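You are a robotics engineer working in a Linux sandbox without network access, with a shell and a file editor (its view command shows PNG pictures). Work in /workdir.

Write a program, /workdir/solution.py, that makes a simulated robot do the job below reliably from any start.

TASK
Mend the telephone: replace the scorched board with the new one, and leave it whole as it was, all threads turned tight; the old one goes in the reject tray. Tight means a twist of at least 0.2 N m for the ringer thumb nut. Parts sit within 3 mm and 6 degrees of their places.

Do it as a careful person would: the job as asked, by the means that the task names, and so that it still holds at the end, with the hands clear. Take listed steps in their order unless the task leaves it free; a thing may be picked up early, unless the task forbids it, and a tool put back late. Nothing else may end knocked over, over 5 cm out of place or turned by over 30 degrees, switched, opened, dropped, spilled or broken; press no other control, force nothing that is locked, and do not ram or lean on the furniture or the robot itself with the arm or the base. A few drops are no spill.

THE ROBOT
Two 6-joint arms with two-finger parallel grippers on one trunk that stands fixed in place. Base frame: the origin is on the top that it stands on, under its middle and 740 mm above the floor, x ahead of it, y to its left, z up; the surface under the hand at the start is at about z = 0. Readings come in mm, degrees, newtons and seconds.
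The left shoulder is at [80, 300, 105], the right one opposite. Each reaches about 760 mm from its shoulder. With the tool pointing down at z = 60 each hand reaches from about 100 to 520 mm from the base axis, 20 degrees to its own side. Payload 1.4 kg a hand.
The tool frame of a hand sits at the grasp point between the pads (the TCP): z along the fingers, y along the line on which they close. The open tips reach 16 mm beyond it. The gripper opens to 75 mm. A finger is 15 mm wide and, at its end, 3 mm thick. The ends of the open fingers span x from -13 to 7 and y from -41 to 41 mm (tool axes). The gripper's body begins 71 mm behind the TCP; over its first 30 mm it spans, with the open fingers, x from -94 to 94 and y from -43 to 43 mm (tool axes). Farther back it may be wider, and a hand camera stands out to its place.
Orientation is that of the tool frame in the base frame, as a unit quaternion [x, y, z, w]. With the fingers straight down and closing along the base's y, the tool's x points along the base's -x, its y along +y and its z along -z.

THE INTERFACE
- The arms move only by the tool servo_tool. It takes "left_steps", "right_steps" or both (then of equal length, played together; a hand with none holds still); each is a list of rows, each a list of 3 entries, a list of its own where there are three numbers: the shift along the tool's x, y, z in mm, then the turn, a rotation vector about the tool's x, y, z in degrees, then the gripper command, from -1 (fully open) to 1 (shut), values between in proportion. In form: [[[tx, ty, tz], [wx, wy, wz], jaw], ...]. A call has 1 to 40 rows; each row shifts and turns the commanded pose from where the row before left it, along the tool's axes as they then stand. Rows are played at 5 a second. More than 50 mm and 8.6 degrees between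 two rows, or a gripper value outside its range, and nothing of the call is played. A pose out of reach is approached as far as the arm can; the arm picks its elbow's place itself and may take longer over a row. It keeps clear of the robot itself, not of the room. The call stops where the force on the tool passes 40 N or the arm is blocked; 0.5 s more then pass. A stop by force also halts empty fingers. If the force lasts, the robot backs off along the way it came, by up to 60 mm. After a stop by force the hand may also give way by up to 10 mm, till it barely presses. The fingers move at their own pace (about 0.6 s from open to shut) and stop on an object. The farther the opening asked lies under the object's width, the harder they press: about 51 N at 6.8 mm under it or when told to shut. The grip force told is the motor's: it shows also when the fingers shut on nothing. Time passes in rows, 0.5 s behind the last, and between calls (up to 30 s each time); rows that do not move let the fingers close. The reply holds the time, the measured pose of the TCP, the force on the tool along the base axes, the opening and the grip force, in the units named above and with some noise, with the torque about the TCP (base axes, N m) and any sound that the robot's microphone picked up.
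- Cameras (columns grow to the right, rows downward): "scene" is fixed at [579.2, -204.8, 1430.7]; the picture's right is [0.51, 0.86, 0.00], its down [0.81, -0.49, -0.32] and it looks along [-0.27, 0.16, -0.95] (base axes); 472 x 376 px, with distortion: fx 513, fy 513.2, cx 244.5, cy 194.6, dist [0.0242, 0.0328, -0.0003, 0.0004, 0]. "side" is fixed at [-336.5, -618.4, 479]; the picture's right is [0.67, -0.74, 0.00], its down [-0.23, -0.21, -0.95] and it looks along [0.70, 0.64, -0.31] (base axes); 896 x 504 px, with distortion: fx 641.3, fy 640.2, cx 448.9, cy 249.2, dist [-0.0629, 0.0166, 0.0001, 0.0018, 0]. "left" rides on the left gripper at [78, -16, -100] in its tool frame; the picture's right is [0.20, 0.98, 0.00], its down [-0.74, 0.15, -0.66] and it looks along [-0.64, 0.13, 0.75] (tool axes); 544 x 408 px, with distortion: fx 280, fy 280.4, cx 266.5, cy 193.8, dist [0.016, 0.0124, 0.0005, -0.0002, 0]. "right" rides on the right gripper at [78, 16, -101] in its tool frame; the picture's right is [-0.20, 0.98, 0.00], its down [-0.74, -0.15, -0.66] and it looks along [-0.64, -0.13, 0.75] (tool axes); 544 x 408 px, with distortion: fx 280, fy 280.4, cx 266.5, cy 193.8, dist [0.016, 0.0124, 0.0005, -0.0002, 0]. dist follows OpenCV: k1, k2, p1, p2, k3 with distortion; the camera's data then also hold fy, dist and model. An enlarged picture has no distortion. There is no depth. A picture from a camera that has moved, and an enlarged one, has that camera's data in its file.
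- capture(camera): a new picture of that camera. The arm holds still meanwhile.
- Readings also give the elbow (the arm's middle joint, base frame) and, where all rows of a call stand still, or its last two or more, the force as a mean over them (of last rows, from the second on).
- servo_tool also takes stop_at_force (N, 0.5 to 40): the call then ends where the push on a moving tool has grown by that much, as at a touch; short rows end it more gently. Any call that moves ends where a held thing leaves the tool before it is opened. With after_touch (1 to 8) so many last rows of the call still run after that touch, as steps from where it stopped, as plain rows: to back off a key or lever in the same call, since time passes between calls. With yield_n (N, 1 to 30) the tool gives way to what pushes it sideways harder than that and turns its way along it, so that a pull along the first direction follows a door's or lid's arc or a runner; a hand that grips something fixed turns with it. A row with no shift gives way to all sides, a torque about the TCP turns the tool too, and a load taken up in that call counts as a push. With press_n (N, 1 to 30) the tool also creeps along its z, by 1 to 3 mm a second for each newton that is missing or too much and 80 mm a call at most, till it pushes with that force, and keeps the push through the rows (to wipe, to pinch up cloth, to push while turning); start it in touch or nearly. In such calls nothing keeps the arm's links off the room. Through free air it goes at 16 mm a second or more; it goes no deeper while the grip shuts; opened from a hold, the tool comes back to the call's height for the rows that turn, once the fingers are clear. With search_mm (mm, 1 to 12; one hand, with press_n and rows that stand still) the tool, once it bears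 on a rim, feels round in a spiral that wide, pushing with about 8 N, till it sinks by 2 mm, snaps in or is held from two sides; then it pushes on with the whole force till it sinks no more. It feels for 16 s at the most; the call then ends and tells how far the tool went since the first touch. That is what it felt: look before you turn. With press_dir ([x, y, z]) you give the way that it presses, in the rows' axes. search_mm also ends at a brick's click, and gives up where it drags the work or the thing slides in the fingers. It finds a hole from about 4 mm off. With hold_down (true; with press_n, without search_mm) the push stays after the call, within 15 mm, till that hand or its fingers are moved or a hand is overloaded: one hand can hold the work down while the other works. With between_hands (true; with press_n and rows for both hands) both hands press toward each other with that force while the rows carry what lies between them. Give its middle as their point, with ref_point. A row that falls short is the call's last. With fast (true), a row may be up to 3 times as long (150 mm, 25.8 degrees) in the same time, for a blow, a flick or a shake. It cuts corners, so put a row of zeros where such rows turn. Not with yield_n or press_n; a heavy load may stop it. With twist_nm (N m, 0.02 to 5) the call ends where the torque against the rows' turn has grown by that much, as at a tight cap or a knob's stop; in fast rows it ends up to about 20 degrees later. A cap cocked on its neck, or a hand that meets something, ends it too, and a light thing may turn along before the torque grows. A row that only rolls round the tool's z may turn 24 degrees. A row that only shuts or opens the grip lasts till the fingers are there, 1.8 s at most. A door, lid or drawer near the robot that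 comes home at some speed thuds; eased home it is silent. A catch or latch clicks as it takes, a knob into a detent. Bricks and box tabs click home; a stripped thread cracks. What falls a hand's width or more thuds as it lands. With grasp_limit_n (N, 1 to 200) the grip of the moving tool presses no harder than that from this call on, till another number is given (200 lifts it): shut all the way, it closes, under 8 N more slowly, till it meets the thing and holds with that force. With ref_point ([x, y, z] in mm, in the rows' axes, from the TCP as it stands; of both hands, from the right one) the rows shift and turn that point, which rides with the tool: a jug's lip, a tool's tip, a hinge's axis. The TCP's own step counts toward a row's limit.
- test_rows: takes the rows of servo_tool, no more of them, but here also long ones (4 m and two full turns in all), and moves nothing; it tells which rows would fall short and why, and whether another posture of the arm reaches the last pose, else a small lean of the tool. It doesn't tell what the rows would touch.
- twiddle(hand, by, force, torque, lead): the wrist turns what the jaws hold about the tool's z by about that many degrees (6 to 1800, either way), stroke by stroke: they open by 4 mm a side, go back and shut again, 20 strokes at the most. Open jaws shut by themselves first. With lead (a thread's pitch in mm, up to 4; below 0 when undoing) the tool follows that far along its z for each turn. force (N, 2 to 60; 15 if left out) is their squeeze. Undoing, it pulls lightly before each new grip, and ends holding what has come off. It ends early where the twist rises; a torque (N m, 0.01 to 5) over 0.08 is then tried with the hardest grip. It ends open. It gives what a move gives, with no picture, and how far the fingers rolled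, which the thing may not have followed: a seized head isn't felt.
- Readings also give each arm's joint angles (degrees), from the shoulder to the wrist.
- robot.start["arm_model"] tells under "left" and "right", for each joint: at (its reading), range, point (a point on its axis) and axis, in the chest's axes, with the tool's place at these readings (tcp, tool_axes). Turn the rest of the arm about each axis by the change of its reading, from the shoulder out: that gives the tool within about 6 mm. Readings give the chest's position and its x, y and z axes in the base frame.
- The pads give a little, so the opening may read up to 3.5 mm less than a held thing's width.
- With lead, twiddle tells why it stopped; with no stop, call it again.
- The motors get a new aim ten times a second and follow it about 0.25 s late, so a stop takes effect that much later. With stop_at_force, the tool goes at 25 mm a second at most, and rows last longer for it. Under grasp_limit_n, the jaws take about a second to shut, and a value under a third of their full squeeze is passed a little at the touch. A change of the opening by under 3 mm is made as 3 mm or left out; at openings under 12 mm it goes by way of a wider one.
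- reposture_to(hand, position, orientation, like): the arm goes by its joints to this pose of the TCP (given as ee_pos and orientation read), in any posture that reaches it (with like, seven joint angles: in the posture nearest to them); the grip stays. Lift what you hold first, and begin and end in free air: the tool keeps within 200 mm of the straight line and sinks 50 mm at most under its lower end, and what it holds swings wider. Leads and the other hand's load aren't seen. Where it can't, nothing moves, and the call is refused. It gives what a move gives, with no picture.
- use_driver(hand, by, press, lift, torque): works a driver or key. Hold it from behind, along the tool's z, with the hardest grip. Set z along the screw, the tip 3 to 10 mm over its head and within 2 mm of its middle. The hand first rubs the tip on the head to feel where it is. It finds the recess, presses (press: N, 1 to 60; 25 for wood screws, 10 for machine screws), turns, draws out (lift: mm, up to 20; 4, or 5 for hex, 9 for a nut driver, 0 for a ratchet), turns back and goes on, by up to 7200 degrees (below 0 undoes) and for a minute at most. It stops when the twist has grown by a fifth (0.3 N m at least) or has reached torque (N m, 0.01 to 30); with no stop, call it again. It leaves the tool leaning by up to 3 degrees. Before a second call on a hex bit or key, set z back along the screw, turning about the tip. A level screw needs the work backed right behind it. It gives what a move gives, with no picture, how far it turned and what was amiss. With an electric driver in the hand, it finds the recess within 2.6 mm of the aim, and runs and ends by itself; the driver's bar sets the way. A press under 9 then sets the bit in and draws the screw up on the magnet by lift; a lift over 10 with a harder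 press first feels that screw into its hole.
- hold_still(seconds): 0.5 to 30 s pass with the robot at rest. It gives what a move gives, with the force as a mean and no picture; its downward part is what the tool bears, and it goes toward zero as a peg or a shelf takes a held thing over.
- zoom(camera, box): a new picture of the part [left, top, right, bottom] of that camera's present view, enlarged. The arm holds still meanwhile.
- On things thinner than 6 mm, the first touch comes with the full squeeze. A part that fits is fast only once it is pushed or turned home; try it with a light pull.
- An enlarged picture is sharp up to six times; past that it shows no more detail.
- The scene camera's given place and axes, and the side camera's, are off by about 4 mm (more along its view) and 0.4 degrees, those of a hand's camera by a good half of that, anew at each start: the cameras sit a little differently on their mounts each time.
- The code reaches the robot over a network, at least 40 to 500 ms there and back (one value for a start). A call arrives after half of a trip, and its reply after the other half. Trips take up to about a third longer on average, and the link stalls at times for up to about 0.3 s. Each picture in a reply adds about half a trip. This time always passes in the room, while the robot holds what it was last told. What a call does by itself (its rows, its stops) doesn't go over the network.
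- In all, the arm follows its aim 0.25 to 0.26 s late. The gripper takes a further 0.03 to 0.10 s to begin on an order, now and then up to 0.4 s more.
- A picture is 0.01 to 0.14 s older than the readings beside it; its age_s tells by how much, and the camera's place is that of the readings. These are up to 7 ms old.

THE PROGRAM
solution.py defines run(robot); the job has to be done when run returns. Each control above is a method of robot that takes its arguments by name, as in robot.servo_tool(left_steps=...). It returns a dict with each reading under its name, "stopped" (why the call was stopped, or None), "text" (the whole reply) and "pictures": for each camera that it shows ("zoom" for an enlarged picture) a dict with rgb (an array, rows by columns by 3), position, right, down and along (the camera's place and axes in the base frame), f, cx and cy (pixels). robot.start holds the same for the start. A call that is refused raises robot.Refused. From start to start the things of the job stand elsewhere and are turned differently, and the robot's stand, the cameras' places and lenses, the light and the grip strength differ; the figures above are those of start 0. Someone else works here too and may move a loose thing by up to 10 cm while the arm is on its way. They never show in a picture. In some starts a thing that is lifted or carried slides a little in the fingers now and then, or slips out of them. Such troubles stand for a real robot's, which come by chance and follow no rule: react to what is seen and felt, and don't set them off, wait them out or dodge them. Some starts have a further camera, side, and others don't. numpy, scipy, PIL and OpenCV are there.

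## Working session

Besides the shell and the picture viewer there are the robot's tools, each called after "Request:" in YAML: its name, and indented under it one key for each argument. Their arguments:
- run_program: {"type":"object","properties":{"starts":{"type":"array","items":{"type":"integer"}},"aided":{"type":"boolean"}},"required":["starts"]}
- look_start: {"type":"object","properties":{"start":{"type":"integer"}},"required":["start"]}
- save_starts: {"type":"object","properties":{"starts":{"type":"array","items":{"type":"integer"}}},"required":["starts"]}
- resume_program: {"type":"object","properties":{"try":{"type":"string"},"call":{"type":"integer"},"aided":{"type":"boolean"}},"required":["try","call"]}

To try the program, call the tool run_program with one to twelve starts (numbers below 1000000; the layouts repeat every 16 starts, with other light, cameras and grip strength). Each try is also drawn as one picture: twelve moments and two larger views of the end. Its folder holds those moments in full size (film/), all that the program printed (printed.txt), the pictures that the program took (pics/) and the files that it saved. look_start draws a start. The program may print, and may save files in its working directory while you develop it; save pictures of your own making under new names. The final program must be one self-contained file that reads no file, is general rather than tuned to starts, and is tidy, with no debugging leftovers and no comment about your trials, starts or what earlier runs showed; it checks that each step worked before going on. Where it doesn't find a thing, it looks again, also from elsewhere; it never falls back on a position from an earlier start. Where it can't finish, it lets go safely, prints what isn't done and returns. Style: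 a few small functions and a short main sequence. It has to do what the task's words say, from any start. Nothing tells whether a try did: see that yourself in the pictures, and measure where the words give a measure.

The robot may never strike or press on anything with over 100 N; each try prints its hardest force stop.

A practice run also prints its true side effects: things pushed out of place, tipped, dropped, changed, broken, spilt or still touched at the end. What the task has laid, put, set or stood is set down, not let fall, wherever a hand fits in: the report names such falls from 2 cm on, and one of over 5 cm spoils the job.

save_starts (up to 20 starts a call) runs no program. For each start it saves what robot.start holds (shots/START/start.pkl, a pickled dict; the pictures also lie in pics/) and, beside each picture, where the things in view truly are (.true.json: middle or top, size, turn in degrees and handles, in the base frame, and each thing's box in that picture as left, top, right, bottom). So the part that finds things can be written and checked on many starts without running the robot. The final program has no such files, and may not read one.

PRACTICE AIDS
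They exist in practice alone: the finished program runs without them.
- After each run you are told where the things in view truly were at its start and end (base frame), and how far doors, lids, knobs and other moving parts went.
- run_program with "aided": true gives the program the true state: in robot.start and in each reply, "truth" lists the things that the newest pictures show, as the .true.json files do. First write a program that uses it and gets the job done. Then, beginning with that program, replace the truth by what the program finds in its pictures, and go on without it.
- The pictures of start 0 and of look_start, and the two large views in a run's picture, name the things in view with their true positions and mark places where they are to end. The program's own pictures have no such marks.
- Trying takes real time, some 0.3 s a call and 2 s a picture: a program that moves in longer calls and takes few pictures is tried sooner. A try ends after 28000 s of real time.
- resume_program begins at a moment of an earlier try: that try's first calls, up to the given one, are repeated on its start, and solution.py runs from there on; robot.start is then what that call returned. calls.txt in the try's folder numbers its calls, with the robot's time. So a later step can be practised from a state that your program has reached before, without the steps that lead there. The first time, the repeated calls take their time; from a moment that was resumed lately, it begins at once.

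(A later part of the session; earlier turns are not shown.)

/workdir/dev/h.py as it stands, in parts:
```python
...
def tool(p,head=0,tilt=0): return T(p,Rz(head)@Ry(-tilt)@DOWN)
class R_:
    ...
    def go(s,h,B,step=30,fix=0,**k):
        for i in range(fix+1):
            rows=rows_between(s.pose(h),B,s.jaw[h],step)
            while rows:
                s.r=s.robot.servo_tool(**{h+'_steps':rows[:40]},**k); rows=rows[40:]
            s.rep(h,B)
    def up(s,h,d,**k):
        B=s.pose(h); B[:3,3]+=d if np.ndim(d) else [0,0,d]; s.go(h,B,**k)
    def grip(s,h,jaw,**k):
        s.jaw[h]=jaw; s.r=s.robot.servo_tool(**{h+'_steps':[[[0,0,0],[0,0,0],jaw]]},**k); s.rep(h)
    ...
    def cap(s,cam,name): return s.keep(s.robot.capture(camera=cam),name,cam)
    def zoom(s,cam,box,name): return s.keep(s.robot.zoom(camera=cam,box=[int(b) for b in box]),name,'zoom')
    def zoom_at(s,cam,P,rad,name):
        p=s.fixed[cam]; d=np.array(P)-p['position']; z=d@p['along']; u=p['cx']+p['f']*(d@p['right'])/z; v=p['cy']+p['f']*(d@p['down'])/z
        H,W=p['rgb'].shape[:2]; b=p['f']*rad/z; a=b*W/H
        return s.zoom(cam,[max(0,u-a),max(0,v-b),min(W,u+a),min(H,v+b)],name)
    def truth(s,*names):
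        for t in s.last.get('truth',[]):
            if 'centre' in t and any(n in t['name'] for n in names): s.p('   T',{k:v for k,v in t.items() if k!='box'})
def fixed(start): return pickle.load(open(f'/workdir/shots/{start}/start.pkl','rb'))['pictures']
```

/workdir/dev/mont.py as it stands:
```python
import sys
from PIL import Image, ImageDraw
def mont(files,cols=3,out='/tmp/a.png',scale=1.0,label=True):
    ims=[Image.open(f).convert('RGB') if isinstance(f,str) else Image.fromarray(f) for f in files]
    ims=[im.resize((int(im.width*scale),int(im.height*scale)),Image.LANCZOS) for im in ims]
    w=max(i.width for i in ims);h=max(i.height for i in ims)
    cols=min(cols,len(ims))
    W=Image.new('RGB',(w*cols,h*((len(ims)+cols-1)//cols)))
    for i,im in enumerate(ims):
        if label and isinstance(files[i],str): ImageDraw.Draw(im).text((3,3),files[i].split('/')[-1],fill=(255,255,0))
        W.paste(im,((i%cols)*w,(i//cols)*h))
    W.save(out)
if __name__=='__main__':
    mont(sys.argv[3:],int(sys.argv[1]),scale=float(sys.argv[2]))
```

Request:
run_program:
  starts: [0]
  aided: true

```text
start 0: the program ran to its end; ended at 26 s after 26 calls; force stops 0; side effects: tel handset is still touched; picture: runs/004_start0/film.png
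truly, at the start (base frame, mm): telephone base middle [270.0, 72.0, 16.0], turned -91.0 degrees; new board middle [262.0, 423.0, 20.0], turned -88.0 degrees; telephone keypad middle [220.0, 73.0, 41.0], turned -91.0 degrees; telephone handset middle [322.0, 71.0, 95.0], turned -91.0 degrees; telephone housing middle [270.0, 72.0, 62.0], turned -91.0 degrees; reject tray top [345.0, -250.0, 4.0], turned -90.0 degrees; reject tray middle [345.0, -250.0, 16.0], turned -90.0 degrees; leaflet middle [576.0, 180.0, 133.0], turned -87.0 degrees; antistatic pad middle [262.0, 422.0, 4.0], turned -91.0 degrees; closure cover middle [365.0, -505.0, 22.0], turned 0.0 degrees; cover thumb nut middle [359.0, -640.0, 8.0], turned 90.0 degrees; tray thumb nut middle [485.0, -640.0, 8.0], turned 90.0 degrees; cover thumb nut middle [297.0, -640.0, 8.0], turned 90.0 degrees; cover thumb nut middle [235.0, -640.0, 8.0], turned 90.0 degrees
truly, at the end (base frame, mm): telephone base middle [270.0, 72.0, 16.0], turned -91.0 degrees; new board middle [262.0, 423.0, 20.0], turned -88.0 degrees; telephone keypad middle [220.0, 73.0, 41.0], turned -91.0 degrees; telephone handset middle [314.0, 74.0, 148.0], turned -90.0 degrees; telephone housing middle [270.0, 72.0, 62.0], turned -91.0 degrees; scorched board middle [275.0, 72.0, 30.0], turned -91.0 degrees; reject tray top [345.0, -250.0, 4.0], turned -90.0 degrees; cover thumb nut middle [235.0, -640.0, 8.0], turned 90.0 degrees; closure cover middle [365.0, -505.0, 22.0], turned 0.0 degrees; cover thumb nut middle [297.0, -640.0, 8.0], turned 90.0 degrees; cover thumb nut middle [359.0, -640.0, 8.0], turned 90.0 degrees; leaflet middle [576.0, 180.0, 133.0], turned -87.0 degrees; cover thumb nut middle [421.0, -640.0, 8.0], turned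 90.0 degrees; reject tray middle [345.0, -250.0, 16.0], turned -90.0 degrees; tray thumb nut middle [485.0, -640.0, 8.0], turned 90.0 degrees; antistatic pad middle [262.0, 422.0, 4.0], turned -91.0 degrees
```

```bash
cd /workdir/runs/004_start0; cat log.txt; python3 ../../dev/mont.py 2 0.9 g0.png g1.png g2.png s0.png s2.png s3.png; cp /tmp/a.png /tmp/b.png; python3 ../../dev/mont.py 3 1 h0.png h1.png h2.png h3.png h4.png s5.png
```

```text
right [ 330.5 -295.1  129.7] [ 0.5  1.9 -0.3] [0.2  0.16 0.71] F [0.6, 0.1, 0.0] o 75.0 0.1 t 2.6 None []
right [ 331.2 -298.7  129.2] [ 1.2 -1.7 -0.8] [-0.19  0.17 -1.5 ] F [0.0, -0.2, 0.0] o 75.0 0.1 t 6.3 None []
right [ 200.  -499.2  129.5] [ 0.   0.8 -0.5] [-0.1   0.05  1.51] F [-0.7, 0.9, -0.4] o 75.0 0.1 t 10.1 None []
left [329.9 251.3 169.6] [-0.1  1.3 -0.4] [0.03 0.17 0.47] F [1.8, 0.9, 1.5] o 75.0 0.0 t 12.9 None []
left [320.7 111.4 190.3] [-1.3  1.4  0.3] [ 0.01 -0.03  0.09] F [1.3, 0.0, 0.1] o 75.0 0.1 t 15.1 None []
left [322.1 109.9 189.5] [ 0.1 -0.1 -0.5] [-0.    0.11 -0.02] F [-0.6, 0.9, 0.1] o 75.0 0.2 t 15.9 None []
[ 31.27   5.79  83.47  77.61  68.53 -57.22] [31.3, 5.8, 0.0, 83.4, 77.6, 68.6, -57.2]
left [322.4  70.1 152.8] [ 0.4 -0.9  2.8] [-0.46 -0.05 -0.72] F [0.6, 0.3, -0.7] o 75.0 0.0 t 17.2 None []
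left [323.   70.4 149.4] [ 1.  -0.6 -0.6] [ 0.05 -0.21  0.3 ] F [-0.4, 0.1, 0.5] o 75.0 0.2 t 18.0 None []
left [320.1  71.1 107.8] [-1.9  0.1 -0.2] [0.37 0.08 0.08] F [0.3, -0.4, -0.1] o 75.0 0.0 t 20.4 None []
left [320.6  71.4 106.9] [-1.4  0.4 -1.1] [0.47 0.33 0.12] F [-0.6, 0.9, -0.2] o 75.0 0.0 t 21.2 None []
left [325.3  69.9 107.2] F [-0.3, 0.2, -0.3] o 33.9 50.4 t 23.5 None []
   T {'name': 'telephone handset', 'centre': [319.0, 70.0, 95.0], 'size': [214.0, 56.0, 47.0], 'yaw': -90.0, 'tilt': 0, 'foot_top_z': [71.0, 118.0]}
left [321.4  73.2 161.1] [-3.9  3.3 -6.1] [1.18 1.65 0.13] F [0.1, 0.7, -3.6] o 33.9 50.3 t 25.1 None []
   T {'name': 'telephone handset', 'centre': [314.0, 74.0, 148.0], 'size': [214.0, 56.0, 47.0], 'yaw': -90.0, 'tilt': 2, 'foot_top_z': [121.0, 174.0]}
```

View /tmp/b.png

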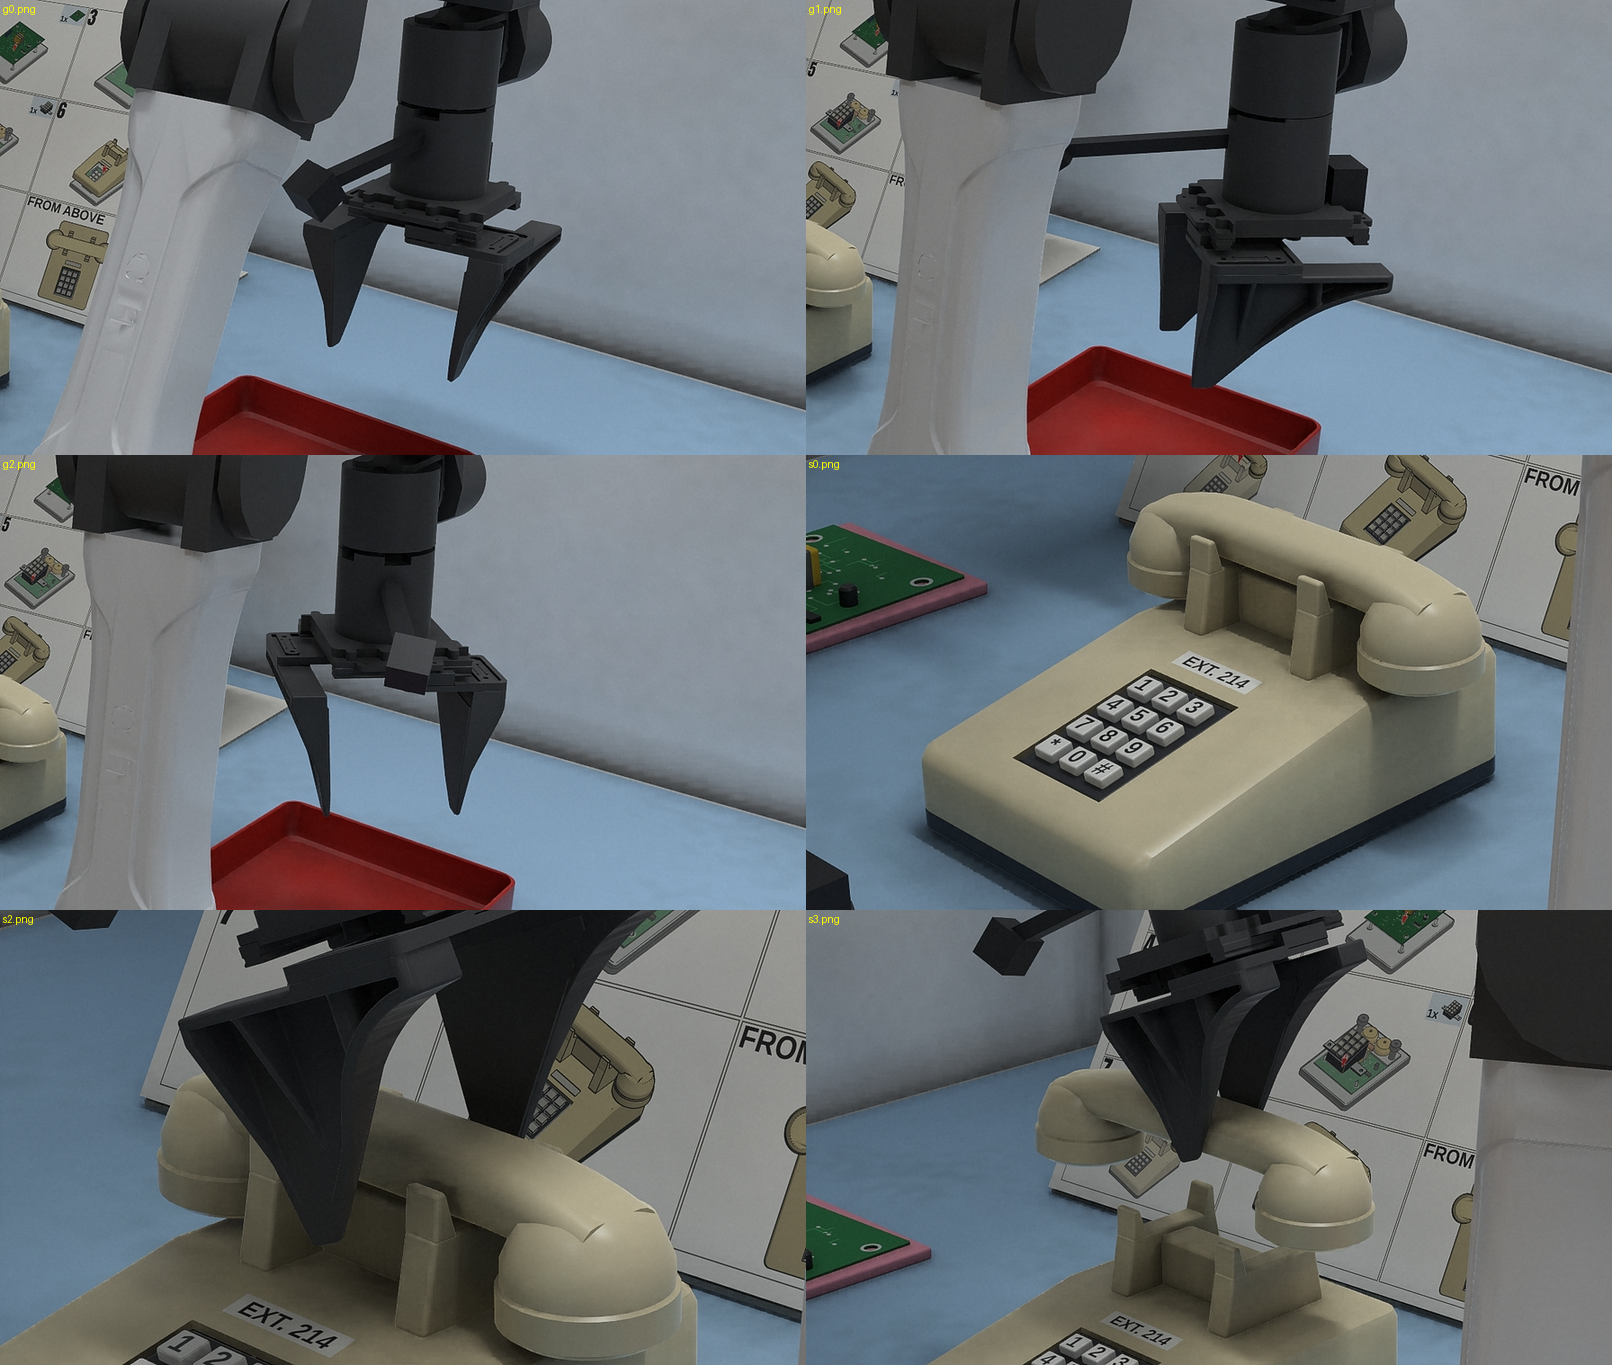

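View /tmp/a.png

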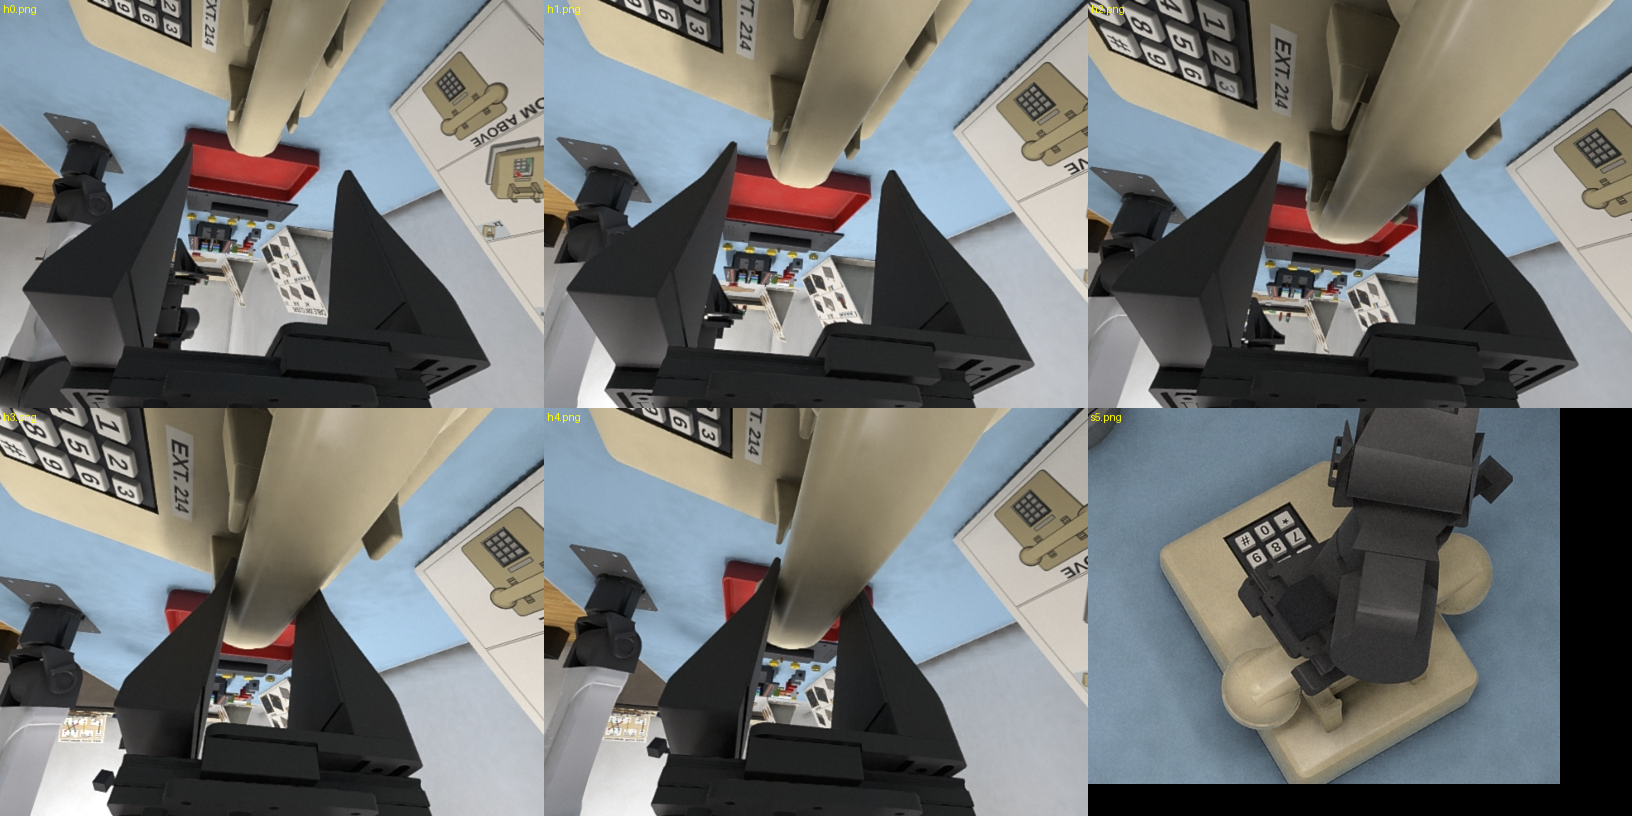

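```bash
cd /workdir; cat > solution.py <<'E'
import sys; sys.path.insert(0,'/workdir/dev')
from h import *
def run(robot):
    a=R_(robot); a.fixed=fixed(0); L='left'
    a.go(L,tool([330,300,175],-20,20))
    a.go(L,tool([250,520,175],40,20))
    a.go(L,tool([60,590,120],90,20),fix=1)
    a.go(L,tool([60,590,30],90,20),step=10,stop_at_force=6); a.cap('scene','p0'); a.truth('handset')
    a.grip(L,-1); a.up(L,130)
    a.zoom_at('side',[315,72,90],45,'s0'); a.zoom_at('scene',[290,72,80],110,'s1');a.zoom_at('side',[270,72,60],100,'s2')
    a.go(L,tool([250,520,175],40,10))
    a.go(L,tool([330,250,160],-40,0))
    a.go(L,tool([290,72,150],0,0),fix=1); a.cap(L,'h0')
    a.go(L,tool([310,60,150],-45,0),fix=1); a.cap(L,'h1')
    a.go(L,tool([300,50,150],-91,0),fix=1); a.cap(L,'h2')
    a.go(L,tool([328,71,140],-91,10),fix=1); a.cap(L,'h3')
    a.go(L,tool([328,71,88],-91,10),fix=1,step=10,stop_at_force=10); a.cap(L,'h4')
    a.grip(L,1); a.cap(L,'h5'); a.truth('housing','base')
    a.up(L,15,step=5); a.cap('side','c0'); a.truth('housing','base')
    a.go(L,tool([328,71,175],-91,10),step=10,fix=1); a.cap(L,'h6'); a.zoom_at('side',[270,72,90],130,'s3'); a.truth('housing','base','ringer','keypad')
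E
```

```text
(no output)
```

Request:
resume_program:
  try: "004_start0"
  call: 26
  aided: true

```text
start 0: the program ran to its end; ended at 68 s after 36 calls; force stops 0; side effects: tel housing is still touched; picture: runs/005_start0/film.png
truly, at the start (base frame, mm): telephone base middle [270.0, 72.0, 16.0], turned -91.0 degrees; new board middle [262.0, 423.0, 20.0], turned -88.0 degrees; telephone keypad middle [220.0, 73.0, 41.0], turned -91.0 degrees; telephone handset middle [322.0, 71.0, 95.0], turned -91.0 degrees; telephone housing middle [270.0, 72.0, 62.0], turned -91.0 degrees; reject tray top [345.0, -250.0, 4.0], turned -90.0 degrees; reject tray middle [345.0, -250.0, 16.0], turned -90.0 degrees; leaflet middle [576.0, 180.0, 133.0], turned -87.0 degrees; antistatic pad middle [262.0, 422.0, 4.0], turned -91.0 degrees; closure cover middle [365.0, -505.0, 22.0], turned 0.0 degrees; cover thumb nut middle [359.0, -640.0, 8.0], turned 90.0 degrees; tray thumb nut middle [485.0, -640.0, 8.0], turned 90.0 degrees; cover thumb nut middle [297.0, -640.0, 8.0], turned 90.0 degrees; cover thumb nut middle [235.0, -640.0, 8.0], turned 90.0 degrees
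truly, at the end (base frame, mm): telephone base middle [270.0, 72.0, 16.0], turned -91.0 degrees; new board middle [262.0, 423.0, 20.0], turned -88.0 degrees; bell ringer middle [332.0, 71.0, 31.0], turned -91.0 degrees; telephone keypad middle [220.0, 73.0, 41.0], turned -91.0 degrees; telephone handset middle [68.0, 542.0, 24.0], turned 47.0 degrees; ringer thumb nut middle [332.0, 19.0, 40.0], turned -91.0 degrees; telephone housing middle [272.0, 70.0, 147.0], turned -91.0 degrees; scorched board middle [275.0, 72.0, 30.0], turned -91.0 degrees; reject tray top [345.0, -250.0, 4.0], turned -90.0 degrees; cover thumb nut middle [235.0, -640.0, 8.0], turned 90.0 degrees; closure cover middle [365.0, -505.0, 22.0], turned 0.0 degrees; cover thumb nut middle [297.0, -640.0, 8.0], turned 90.0 degrees; cover thumb nut middle [359.0, -640.0, 8.0], turned 90.0 degrees; leaflet middle [576.0, 180.0, 133.0], turned -87.0 degrees; cover thumb nut middle [421.0, -640.0, 8.0], turned 90.0 degrees; reject tray middle [345.0, -250.0, 16.0], turned -90.0 degrees
```

```bash
cd /workdir/runs/005_start0; cat log.txt; tail -3 calls.txt; python3 ../../dev/mont.py 2 0.9 s0.png s3.png; cp /tmp/a.png /tmp/b.png; python3 ../../dev/mont.py 3 1 h0.png h1.png h2.png h4.png h5.png h6.png s1.png p0.png
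```

```text
left [327.4 295.6 171.7] [-2.6 -4.4 -3.3] [-0.98  0.75 -0.32] F [0.1, -0.4, -2.0] o 33.9 50.2 t 29.0 None []
left [246.5 514.1 169.7] [-3.5 -5.9 -5.3] [-1.53 -0.28 -0.13] F [0.0, 0.5, -2.1] o 33.9 49.6 t 31.4 None []
left [115.4 536.9 128. ] [ 55.4 -53.1   8. ] [ -8.01  -2.07 -14.49] F [-0.5, -0.5, -2.1] o 33.9 50.5 t 33.5 stopped in row 8 (left hand): the arm was blocked; the commanded pose is now the measured one ['the left forearm leant on something, up to 20 N', 'stops so far: 1', 'stopped in row 8 (left hand): the arm was blocked; the commanded pose is now the measured one']
left [103.3 537.3 125.7] [ 43.3 -52.7   5.7] [ -7.97  -0.41 -12.2 ] F [0.1, 1.3, -1.8] o 33.9 50.0 t 34.6 stopped in row 3 (left hand): the arm was blocked; the commanded pose is now the measured one ['the left forearm leant on something, up to 25 N', 'stops so far: 2', 'stopped in row 3 (left hand): the arm was blocked; the commanded pose is now the measured one']
left [ 87.  536.3  85.7] [ 27.  -53.7  55.7] [-8.6  -0.57 -8.01] F [0.7, -0.1, -0.7] o 33.9 50.5 t 37.8 stopped in row 7 (left hand): the arm was blocked (forearm on something outside); the commanded pose is now the measured one ['the left forearm leant on something, up to 23 N', 'stops so far: 3', 'stopped in row 7 (left hand): the arm was blocked (forearm on something outside); the commanded pose is now the measured one']
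   T {'name': 'telephone handset', 'centre': [78.0, 542.0, 72.0], 'size': [214.0, 56.0, 47.0], 'yaw': 83.0, 'tilt': 10, 'foot_top_z': [31.0, 112.0]}
left [ 86.8 538.8  85. ] F [0.2, -0.4, 0.3] o 74.7 0.0 t 39.2 None ['stops so far: 3']
left [ 86.6 537.6 214.6] [-0.2 -1.2 -0.4] [ 0.81 -0.07  0.09] F [0.1, 0.4, -0.9] o 74.7 0.1 t 40.8 None ['stops so far: 3']
left [247.1 520.  175.5] [-2.9  0.   0.5] [-0.45  0.18  0.49] F [-0.1, 1.1, -0.1] o 74.7 0.1 t 43.7 None ['stops so far: 3']
left [329.1 252.  160.1] [-0.9  2.   0.1] [ 0.14 -0.29  0.23] F [-0.9, 1.0, -0.9] o 74.7 0.1 t 46.7 None ['stops so far: 3']
left [288.7  74.2 149.6] [-1.3  2.2 -0.4] [ 0.    0.11 -0.69] F [-1.2, 1.2, -0.6] o 74.7 0.0 t 48.7 None ['stops so far: 3']
left [290.3  72.2 150. ] [0.3 0.2 0. ] [-0.11  0.   -0.11] F [-1.3, 0.6, -0.1] o 74.7 0.1 t 49.5 None ['stops so far: 3']
left [310.2  60.3 149.1] [ 0.2  0.3 -0.9] [-0.11  0.04  0.84] F [-0.2, -0.1, 0.6] o 74.7 0.0 t 51.7 None ['stops so far: 3']
left [309.6  60.  149.1] [-0.4  0.  -0.9] [-0.04 -0.11 -0.18] F [1.0, -1.1, 1.1] o 74.7 0.1 t 52.4 None ['stops so far: 3']
left [302.1  47.5 150.3] [ 2.1 -2.5  0.3] [0.41 0.08 0.19] F [2.0, -1.6, 1.4] o 74.7 0.1 t 54.6 None ['stops so far: 3']
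left [299.6  50.7 150.1] [-0.4  0.7  0.1] [ 0.08  0.24 -0.46] F [0.7, -0.8, 0.0] o 74.7 0.1 t 55.4 None ['stops so far: 3']
left [326.4  70.  141.1] [-1.6 -1.   1.1] [ 0.42 -0.26 -0.04] F [1.3, -1.2, 0.8] o 74.7 0.1 t 56.7 None ['stops so far: 3']
left [327.5  71.5 139.6] [-0.5  0.5 -0.4] [-0.31 -0.    0.02] F [1.4, -0.9, 0.5] o 74.7 0.0 t 57.5 None ['stops so far: 3']
left [328.8  70.3  90.5] [ 0.8 -0.7  2.5] [-0.38 -0.25 -0.03] F [-0.7, -0.8, 0.7] o 74.7 0.1 t 60.4 None ['stops so far: 3']
left [328.3  71.5  87.9] [ 0.3  0.5 -0.1] [-0.15 -0.    0.02] F [-1.2, 0.4, -0.1] o 74.7 0.0 t 61.2 None ['stops so far: 3']
left [327.1  71.3  87.2] F [0.5, -0.3, 2.0] o 54.9 51.1 t 62.9 None ['stops so far: 3']
   T {'name': 'telephone base', 'centre': [270.0, 72.0, 16.0], 'size': [156.0, 216.0, 32.0], 'yaw': -91.0, 'tilt': 0, 'foot_top_z': [0.0, 32.0]}
   T {'name': 'telephone housing', 'centre': [270.0, 72.0, 62.0], 'size': [156.0, 216.0, 99.0], 'yaw': -91.0, 'tilt': 0, 'foot_top_z': [12.0, 111.0]}
left [326.4  71.9  96.5] [-0.7  0.6 -5.7] [ 0.42  0.55 -0.13] F [-1.0, 0.9, -2.0] o 54.6 48.9 t 64.3 None ['heard: pop', 'stops so far: 3']
   T {'name': 'telephone base', 'centre': [270.0, 72.0, 16.0], 'size': [156.0, 216.0, 32.0], 'yaw': -91.0, 'tilt': 0, 'foot_top_z': [0.0, 32.0]}
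   T {'name': 'telephone housing', 'centre': [269.0, 72.0, 70.0], 'size': [156.0, 216.0, 99.0], 'yaw': -91.0, 'tilt': 0, 'foot_top_z': [21.0, 120.0]}
left [328.9  70.5 174.9] [ 0.9 -0.5 -0.1] [ 0.02  0.31 -0.08] F [-0.6, 1.3, -2.4] o 54.6 48.3 t 66.9 None ['stops so far: 3']
left [329.7  70.3 174.7] [ 1.7 -0.7 -0.3] [ 0.34 -0.19 -0.2 ] F [0.9, -0.3, -1.4] o 54.6 49.1 t 67.7 None ['stops so far: 3']
   T {'name': 'telephone base', 'centre': [270.0, 72.0, 16.0], 'size': [156.0, 216.0, 32.0], 'yaw': -91.0, 'tilt': 0, 'foot_top_z': [0.0, 32.0]}
   T {'name': 'bell ringer', 'centre': [332.0, 71.0, 31.0], 'size': [122.0, 44.0, 23.0], 'yaw': -91.0, 'tilt': 0, 'foot_top_z': [20.0, 43.0]}
   T {'name': 'telephone keypad', 'centre': [220.0, 73.0, 41.0], 'size': [122.0, 74.0, 43.0], 'yaw': -91.0, 'tilt': 0, 'foot_top_z': [20.0, 63.0]}
   T {'name': 'ringer thumb nut', 'centre': [332.0, 19.0, 40.0], 'size': [25.0, 25.0, 35.0], 'yaw': -91.0, 'tilt': 0, 'foot_top_z': [23.0, 58.0]}
   T {'name': 'telephone housing', 'centre': [272.0, 70.0, 147.0], 'size': [156.0, 216.0, 99.0], 'yaw': -91.0, 'tilt': 1, 'foot_top_z': [96.0, 199.0]}
60 67.7 s servo_tool
61 67.7 s capture
62 68.0 s zoom
```

View /tmp/b.png

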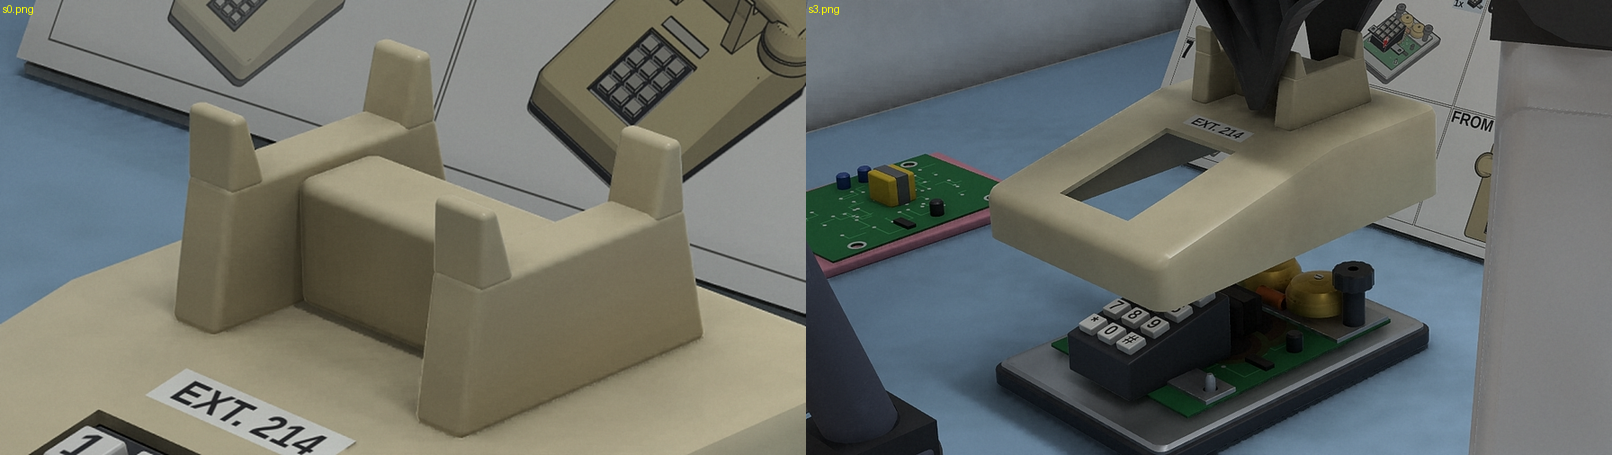

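View /tmp/a.png

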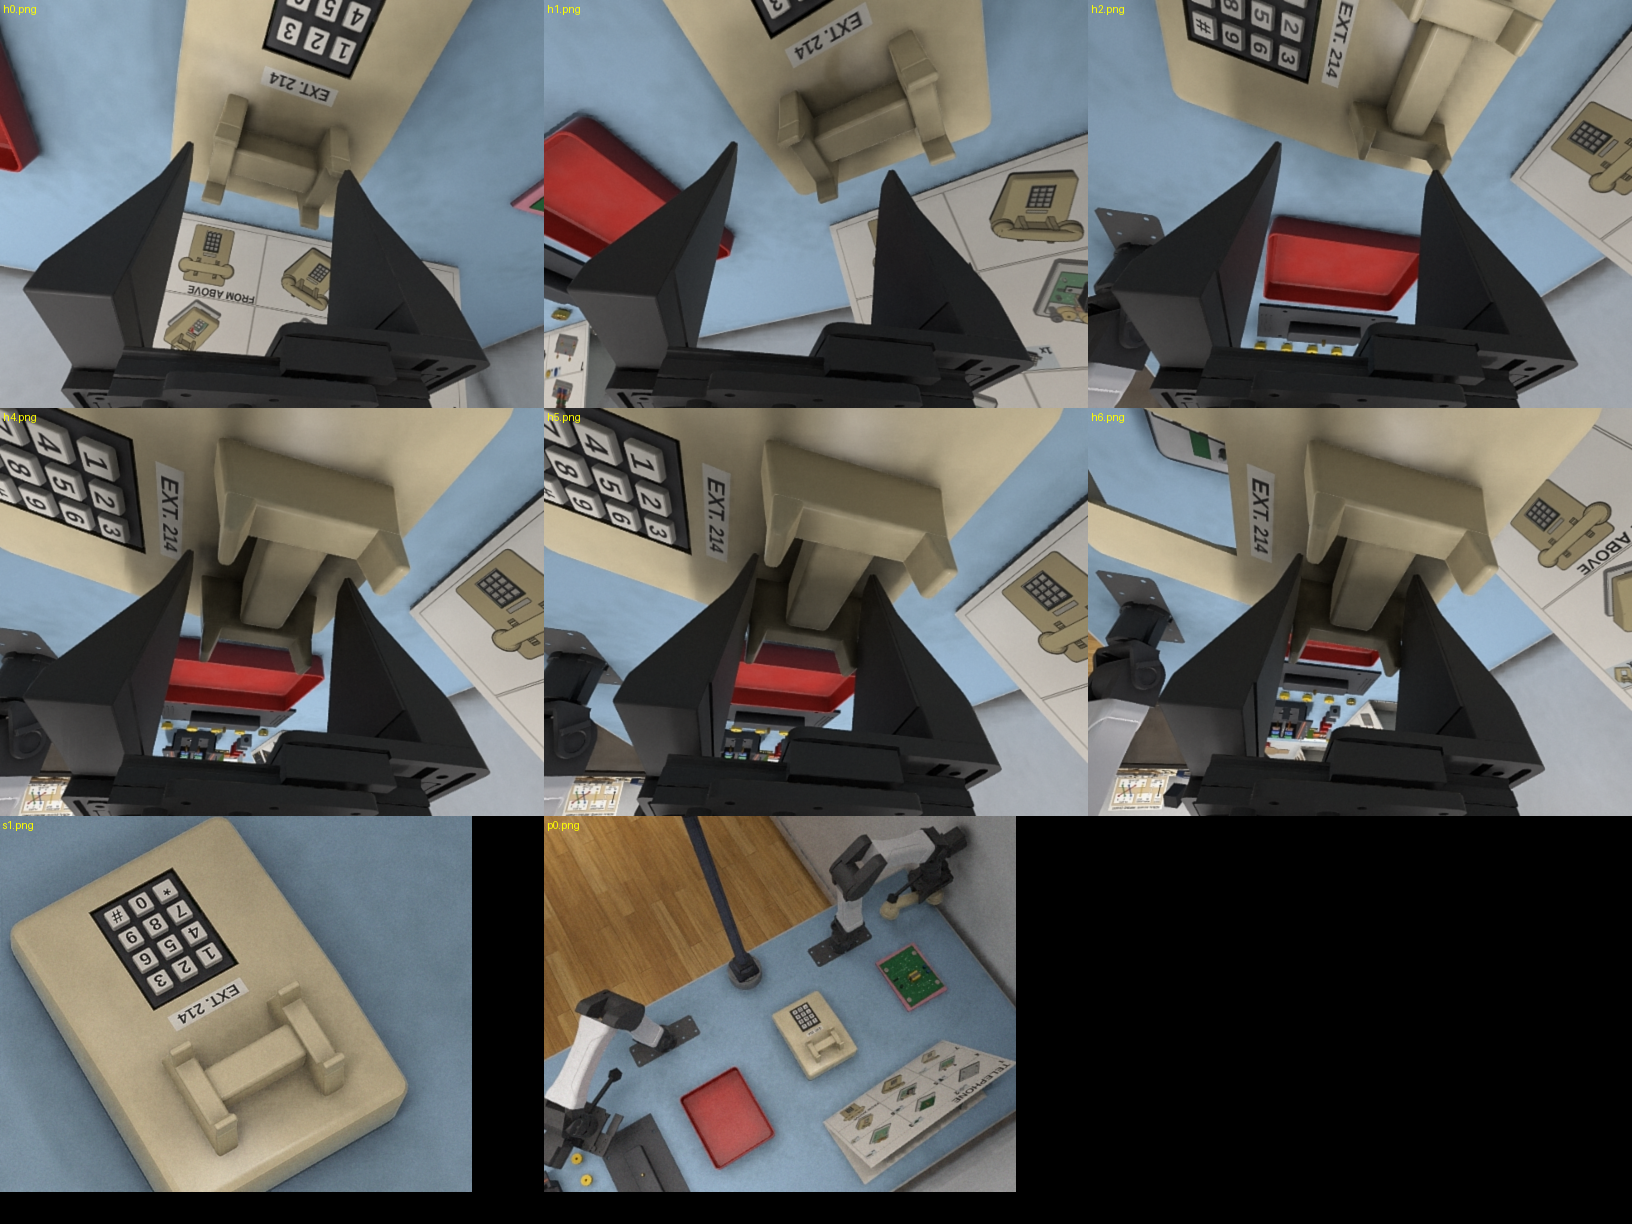

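```bash
cd /workdir; cat > solution.py <<'E'
import sys; sys.path.insert(0,'/workdir/dev')
from h import *
def run(robot):
    a=R_(robot); a.fixed=fixed(0); L='left'
    a.go(L,tool([390,250,165],-91,10))
    a.go(L,tool([390,250,95],-91,10),fix=1)
    a.go(L,tool([390,250,70],-91,10),step=5,stop_at_force=4); a.cap('scene','p0'); a.truth('housing')
    a.grip(L,-1); a.up(L,70)
    a.zoom_at('side',[270,72,30],80,'s0'); a.zoom_at('side',[330,50,35],40,'s1');a.zoom_at('side',[220,60,35],40,'s2')
    a.zoom_at('scene',[270,72,30],130,'s3')
    for i,(p,hd,t) in enumerate([([290,72,150],0,0),([330,72,120],0,-10),([250,72,130],0,-10),([290,40,140],-45,0),([280,30,140],-91,-10),([335,30,110],-91,-5),([220,30,110],-91,-5),([250,50,130],-140,-5)]):
        a.go(L,tool(p,hd,t)); a.cap(L,f'h{i}'); a.zoom(L,[120,0,420,225],f'z{i}')
    a.truth('')
E
```

```text
(no output)
```

Request:
resume_program:
  try: "005_start0"
  call: 62
  aided: true

```text
start 0: the program ran to its end; ended at 95 s after 35 calls; force stops 0; side effects: none; picture: runs/006_start0/film.png
truly, at the start (base frame, mm): telephone base middle [270.0, 72.0, 16.0], turned -91.0 degrees; new board middle [262.0, 423.0, 20.0], turned -88.0 degrees; telephone keypad middle [220.0, 73.0, 41.0], turned -91.0 degrees; telephone handset middle [322.0, 71.0, 95.0], turned -91.0 degrees; telephone housing middle [270.0, 72.0, 62.0], turned -91.0 degrees; reject tray top [345.0, -250.0, 4.0], turned -90.0 degrees; reject tray middle [345.0, -250.0, 16.0], turned -90.0 degrees; leaflet middle [576.0, 180.0, 133.0], turned -87.0 degrees; antistatic pad middle [262.0, 422.0, 4.0], turned -91.0 degrees; closure cover middle [365.0, -505.0, 22.0], turned 0.0 degrees; cover thumb nut middle [359.0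, -640.0, 8.0], turned 90.0 degrees; tray thumb nut middle [485.0, -640.0, 8.0], turned 90.0 degrees; cover thumb nut middle [297.0, -640.0, 8.0], turned 90.0 degrees; cover thumb nut middle [235.0, -640.0, 8.0], turned 90.0 degrees
truly, at the end (base frame, mm): telephone base middle [270.0, 72.0, 16.0], turned -91.0 degrees; new board middle [262.0, 423.0, 20.0], turned -88.0 degrees; bell ringer middle [332.0, 71.0, 31.0], turned -91.0 degrees; telephone keypad middle [220.0, 73.0, 41.0], turned -91.0 degrees; telephone handset middle [68.0, 542.0, 24.0], turned 47.0 degrees; ringer thumb nut middle [334.0, 123.0, 40.0], turned -91.0 degrees; ringer thumb nut middle [332.0, 19.0, 40.0], turned -91.0 degrees; telephone housing middle [334.0, 257.0, 50.0], turned -91.0 degrees; scorched board middle [275.0, 72.0, 30.0], turned -91.0 degrees; reject tray top [345.0, -250.0, 4.0], turned -90.0 degrees; cover thumb nut middle [235.0, -640.0, 8.0], turned 90.0 degrees; closure cover middle [365.0, -505.0, 22.0], turned 0.0 degrees; cover thumb nut middle [297.0, -640.0, 8.0], turned 90.0 degrees; cover thumb nut middle [359.0, -640.0, 8.0], turned 90.0 degrees; cover thumb nut middle [421.0, -640.0, 8.0], turned 90.0 degrees; reject tray middle [345.0, -250.0, 16.0], turned -90.0 degrees
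```

```bash
cd /workdir/runs/006_start0; grep -v '   T' log.txt | cut -c1-150 | head -6; tail -1 calls.txt; python3 ../../dev/mont.py 2 0.9 s0.png s1.png s2.png s3.png; cp /tmp/a.png /tmp/b.png; python3 ../../dev/mont.py 3 1 h0.png h1.png h2.png h4.png z5.png z6.png
```

```text
left [386.7 251.3 165.9] [-3.3  1.3  0.9] [-0.31 -0.3   0.38] F [-1.7, -0.3, -2.7] o 54.6 48.8 t 70.0 None ['stops so far: 3']
left [389.3 248.9  97.8] [-0.7 -1.1  2.8] [-0.23 -0.22  0.37] F [0.3, 0.5, -1.3] o 54.6 48.3 t 71.2 None ['stops so far: 3']
left [389.9 250.2  93.9] [-0.1  0.2 -1.1] [-0.06  0.22 -0.16] F [-0.5, -0.4, -1.5] o 54.6 49.2 t 72.0 None ['stops so far: 3']
left [389.6 250.4  78.4] [-0.4  0.4  8.4] [ 0.03  0.8  -0.13] F [0.9, -0.3, -0.6] o 54.6 48.9 t 73.6 stopped in row 5 (left hand): the force on the to
left [392.  249.9  78.2] F [0.1, 0.3, 0.1] o 75.0 0.1 t 74.7 None ['stops so far: 3']
left [391.1 249.3 147.5] [-0.9 -0.6 -0.7] [-0.08 -0.09 -0.15] F [-2.2, 0.3, -1.4] o 75.0 0.0 t 75.9 None ['stops so far: 3']
97 94.6 s zoom
```

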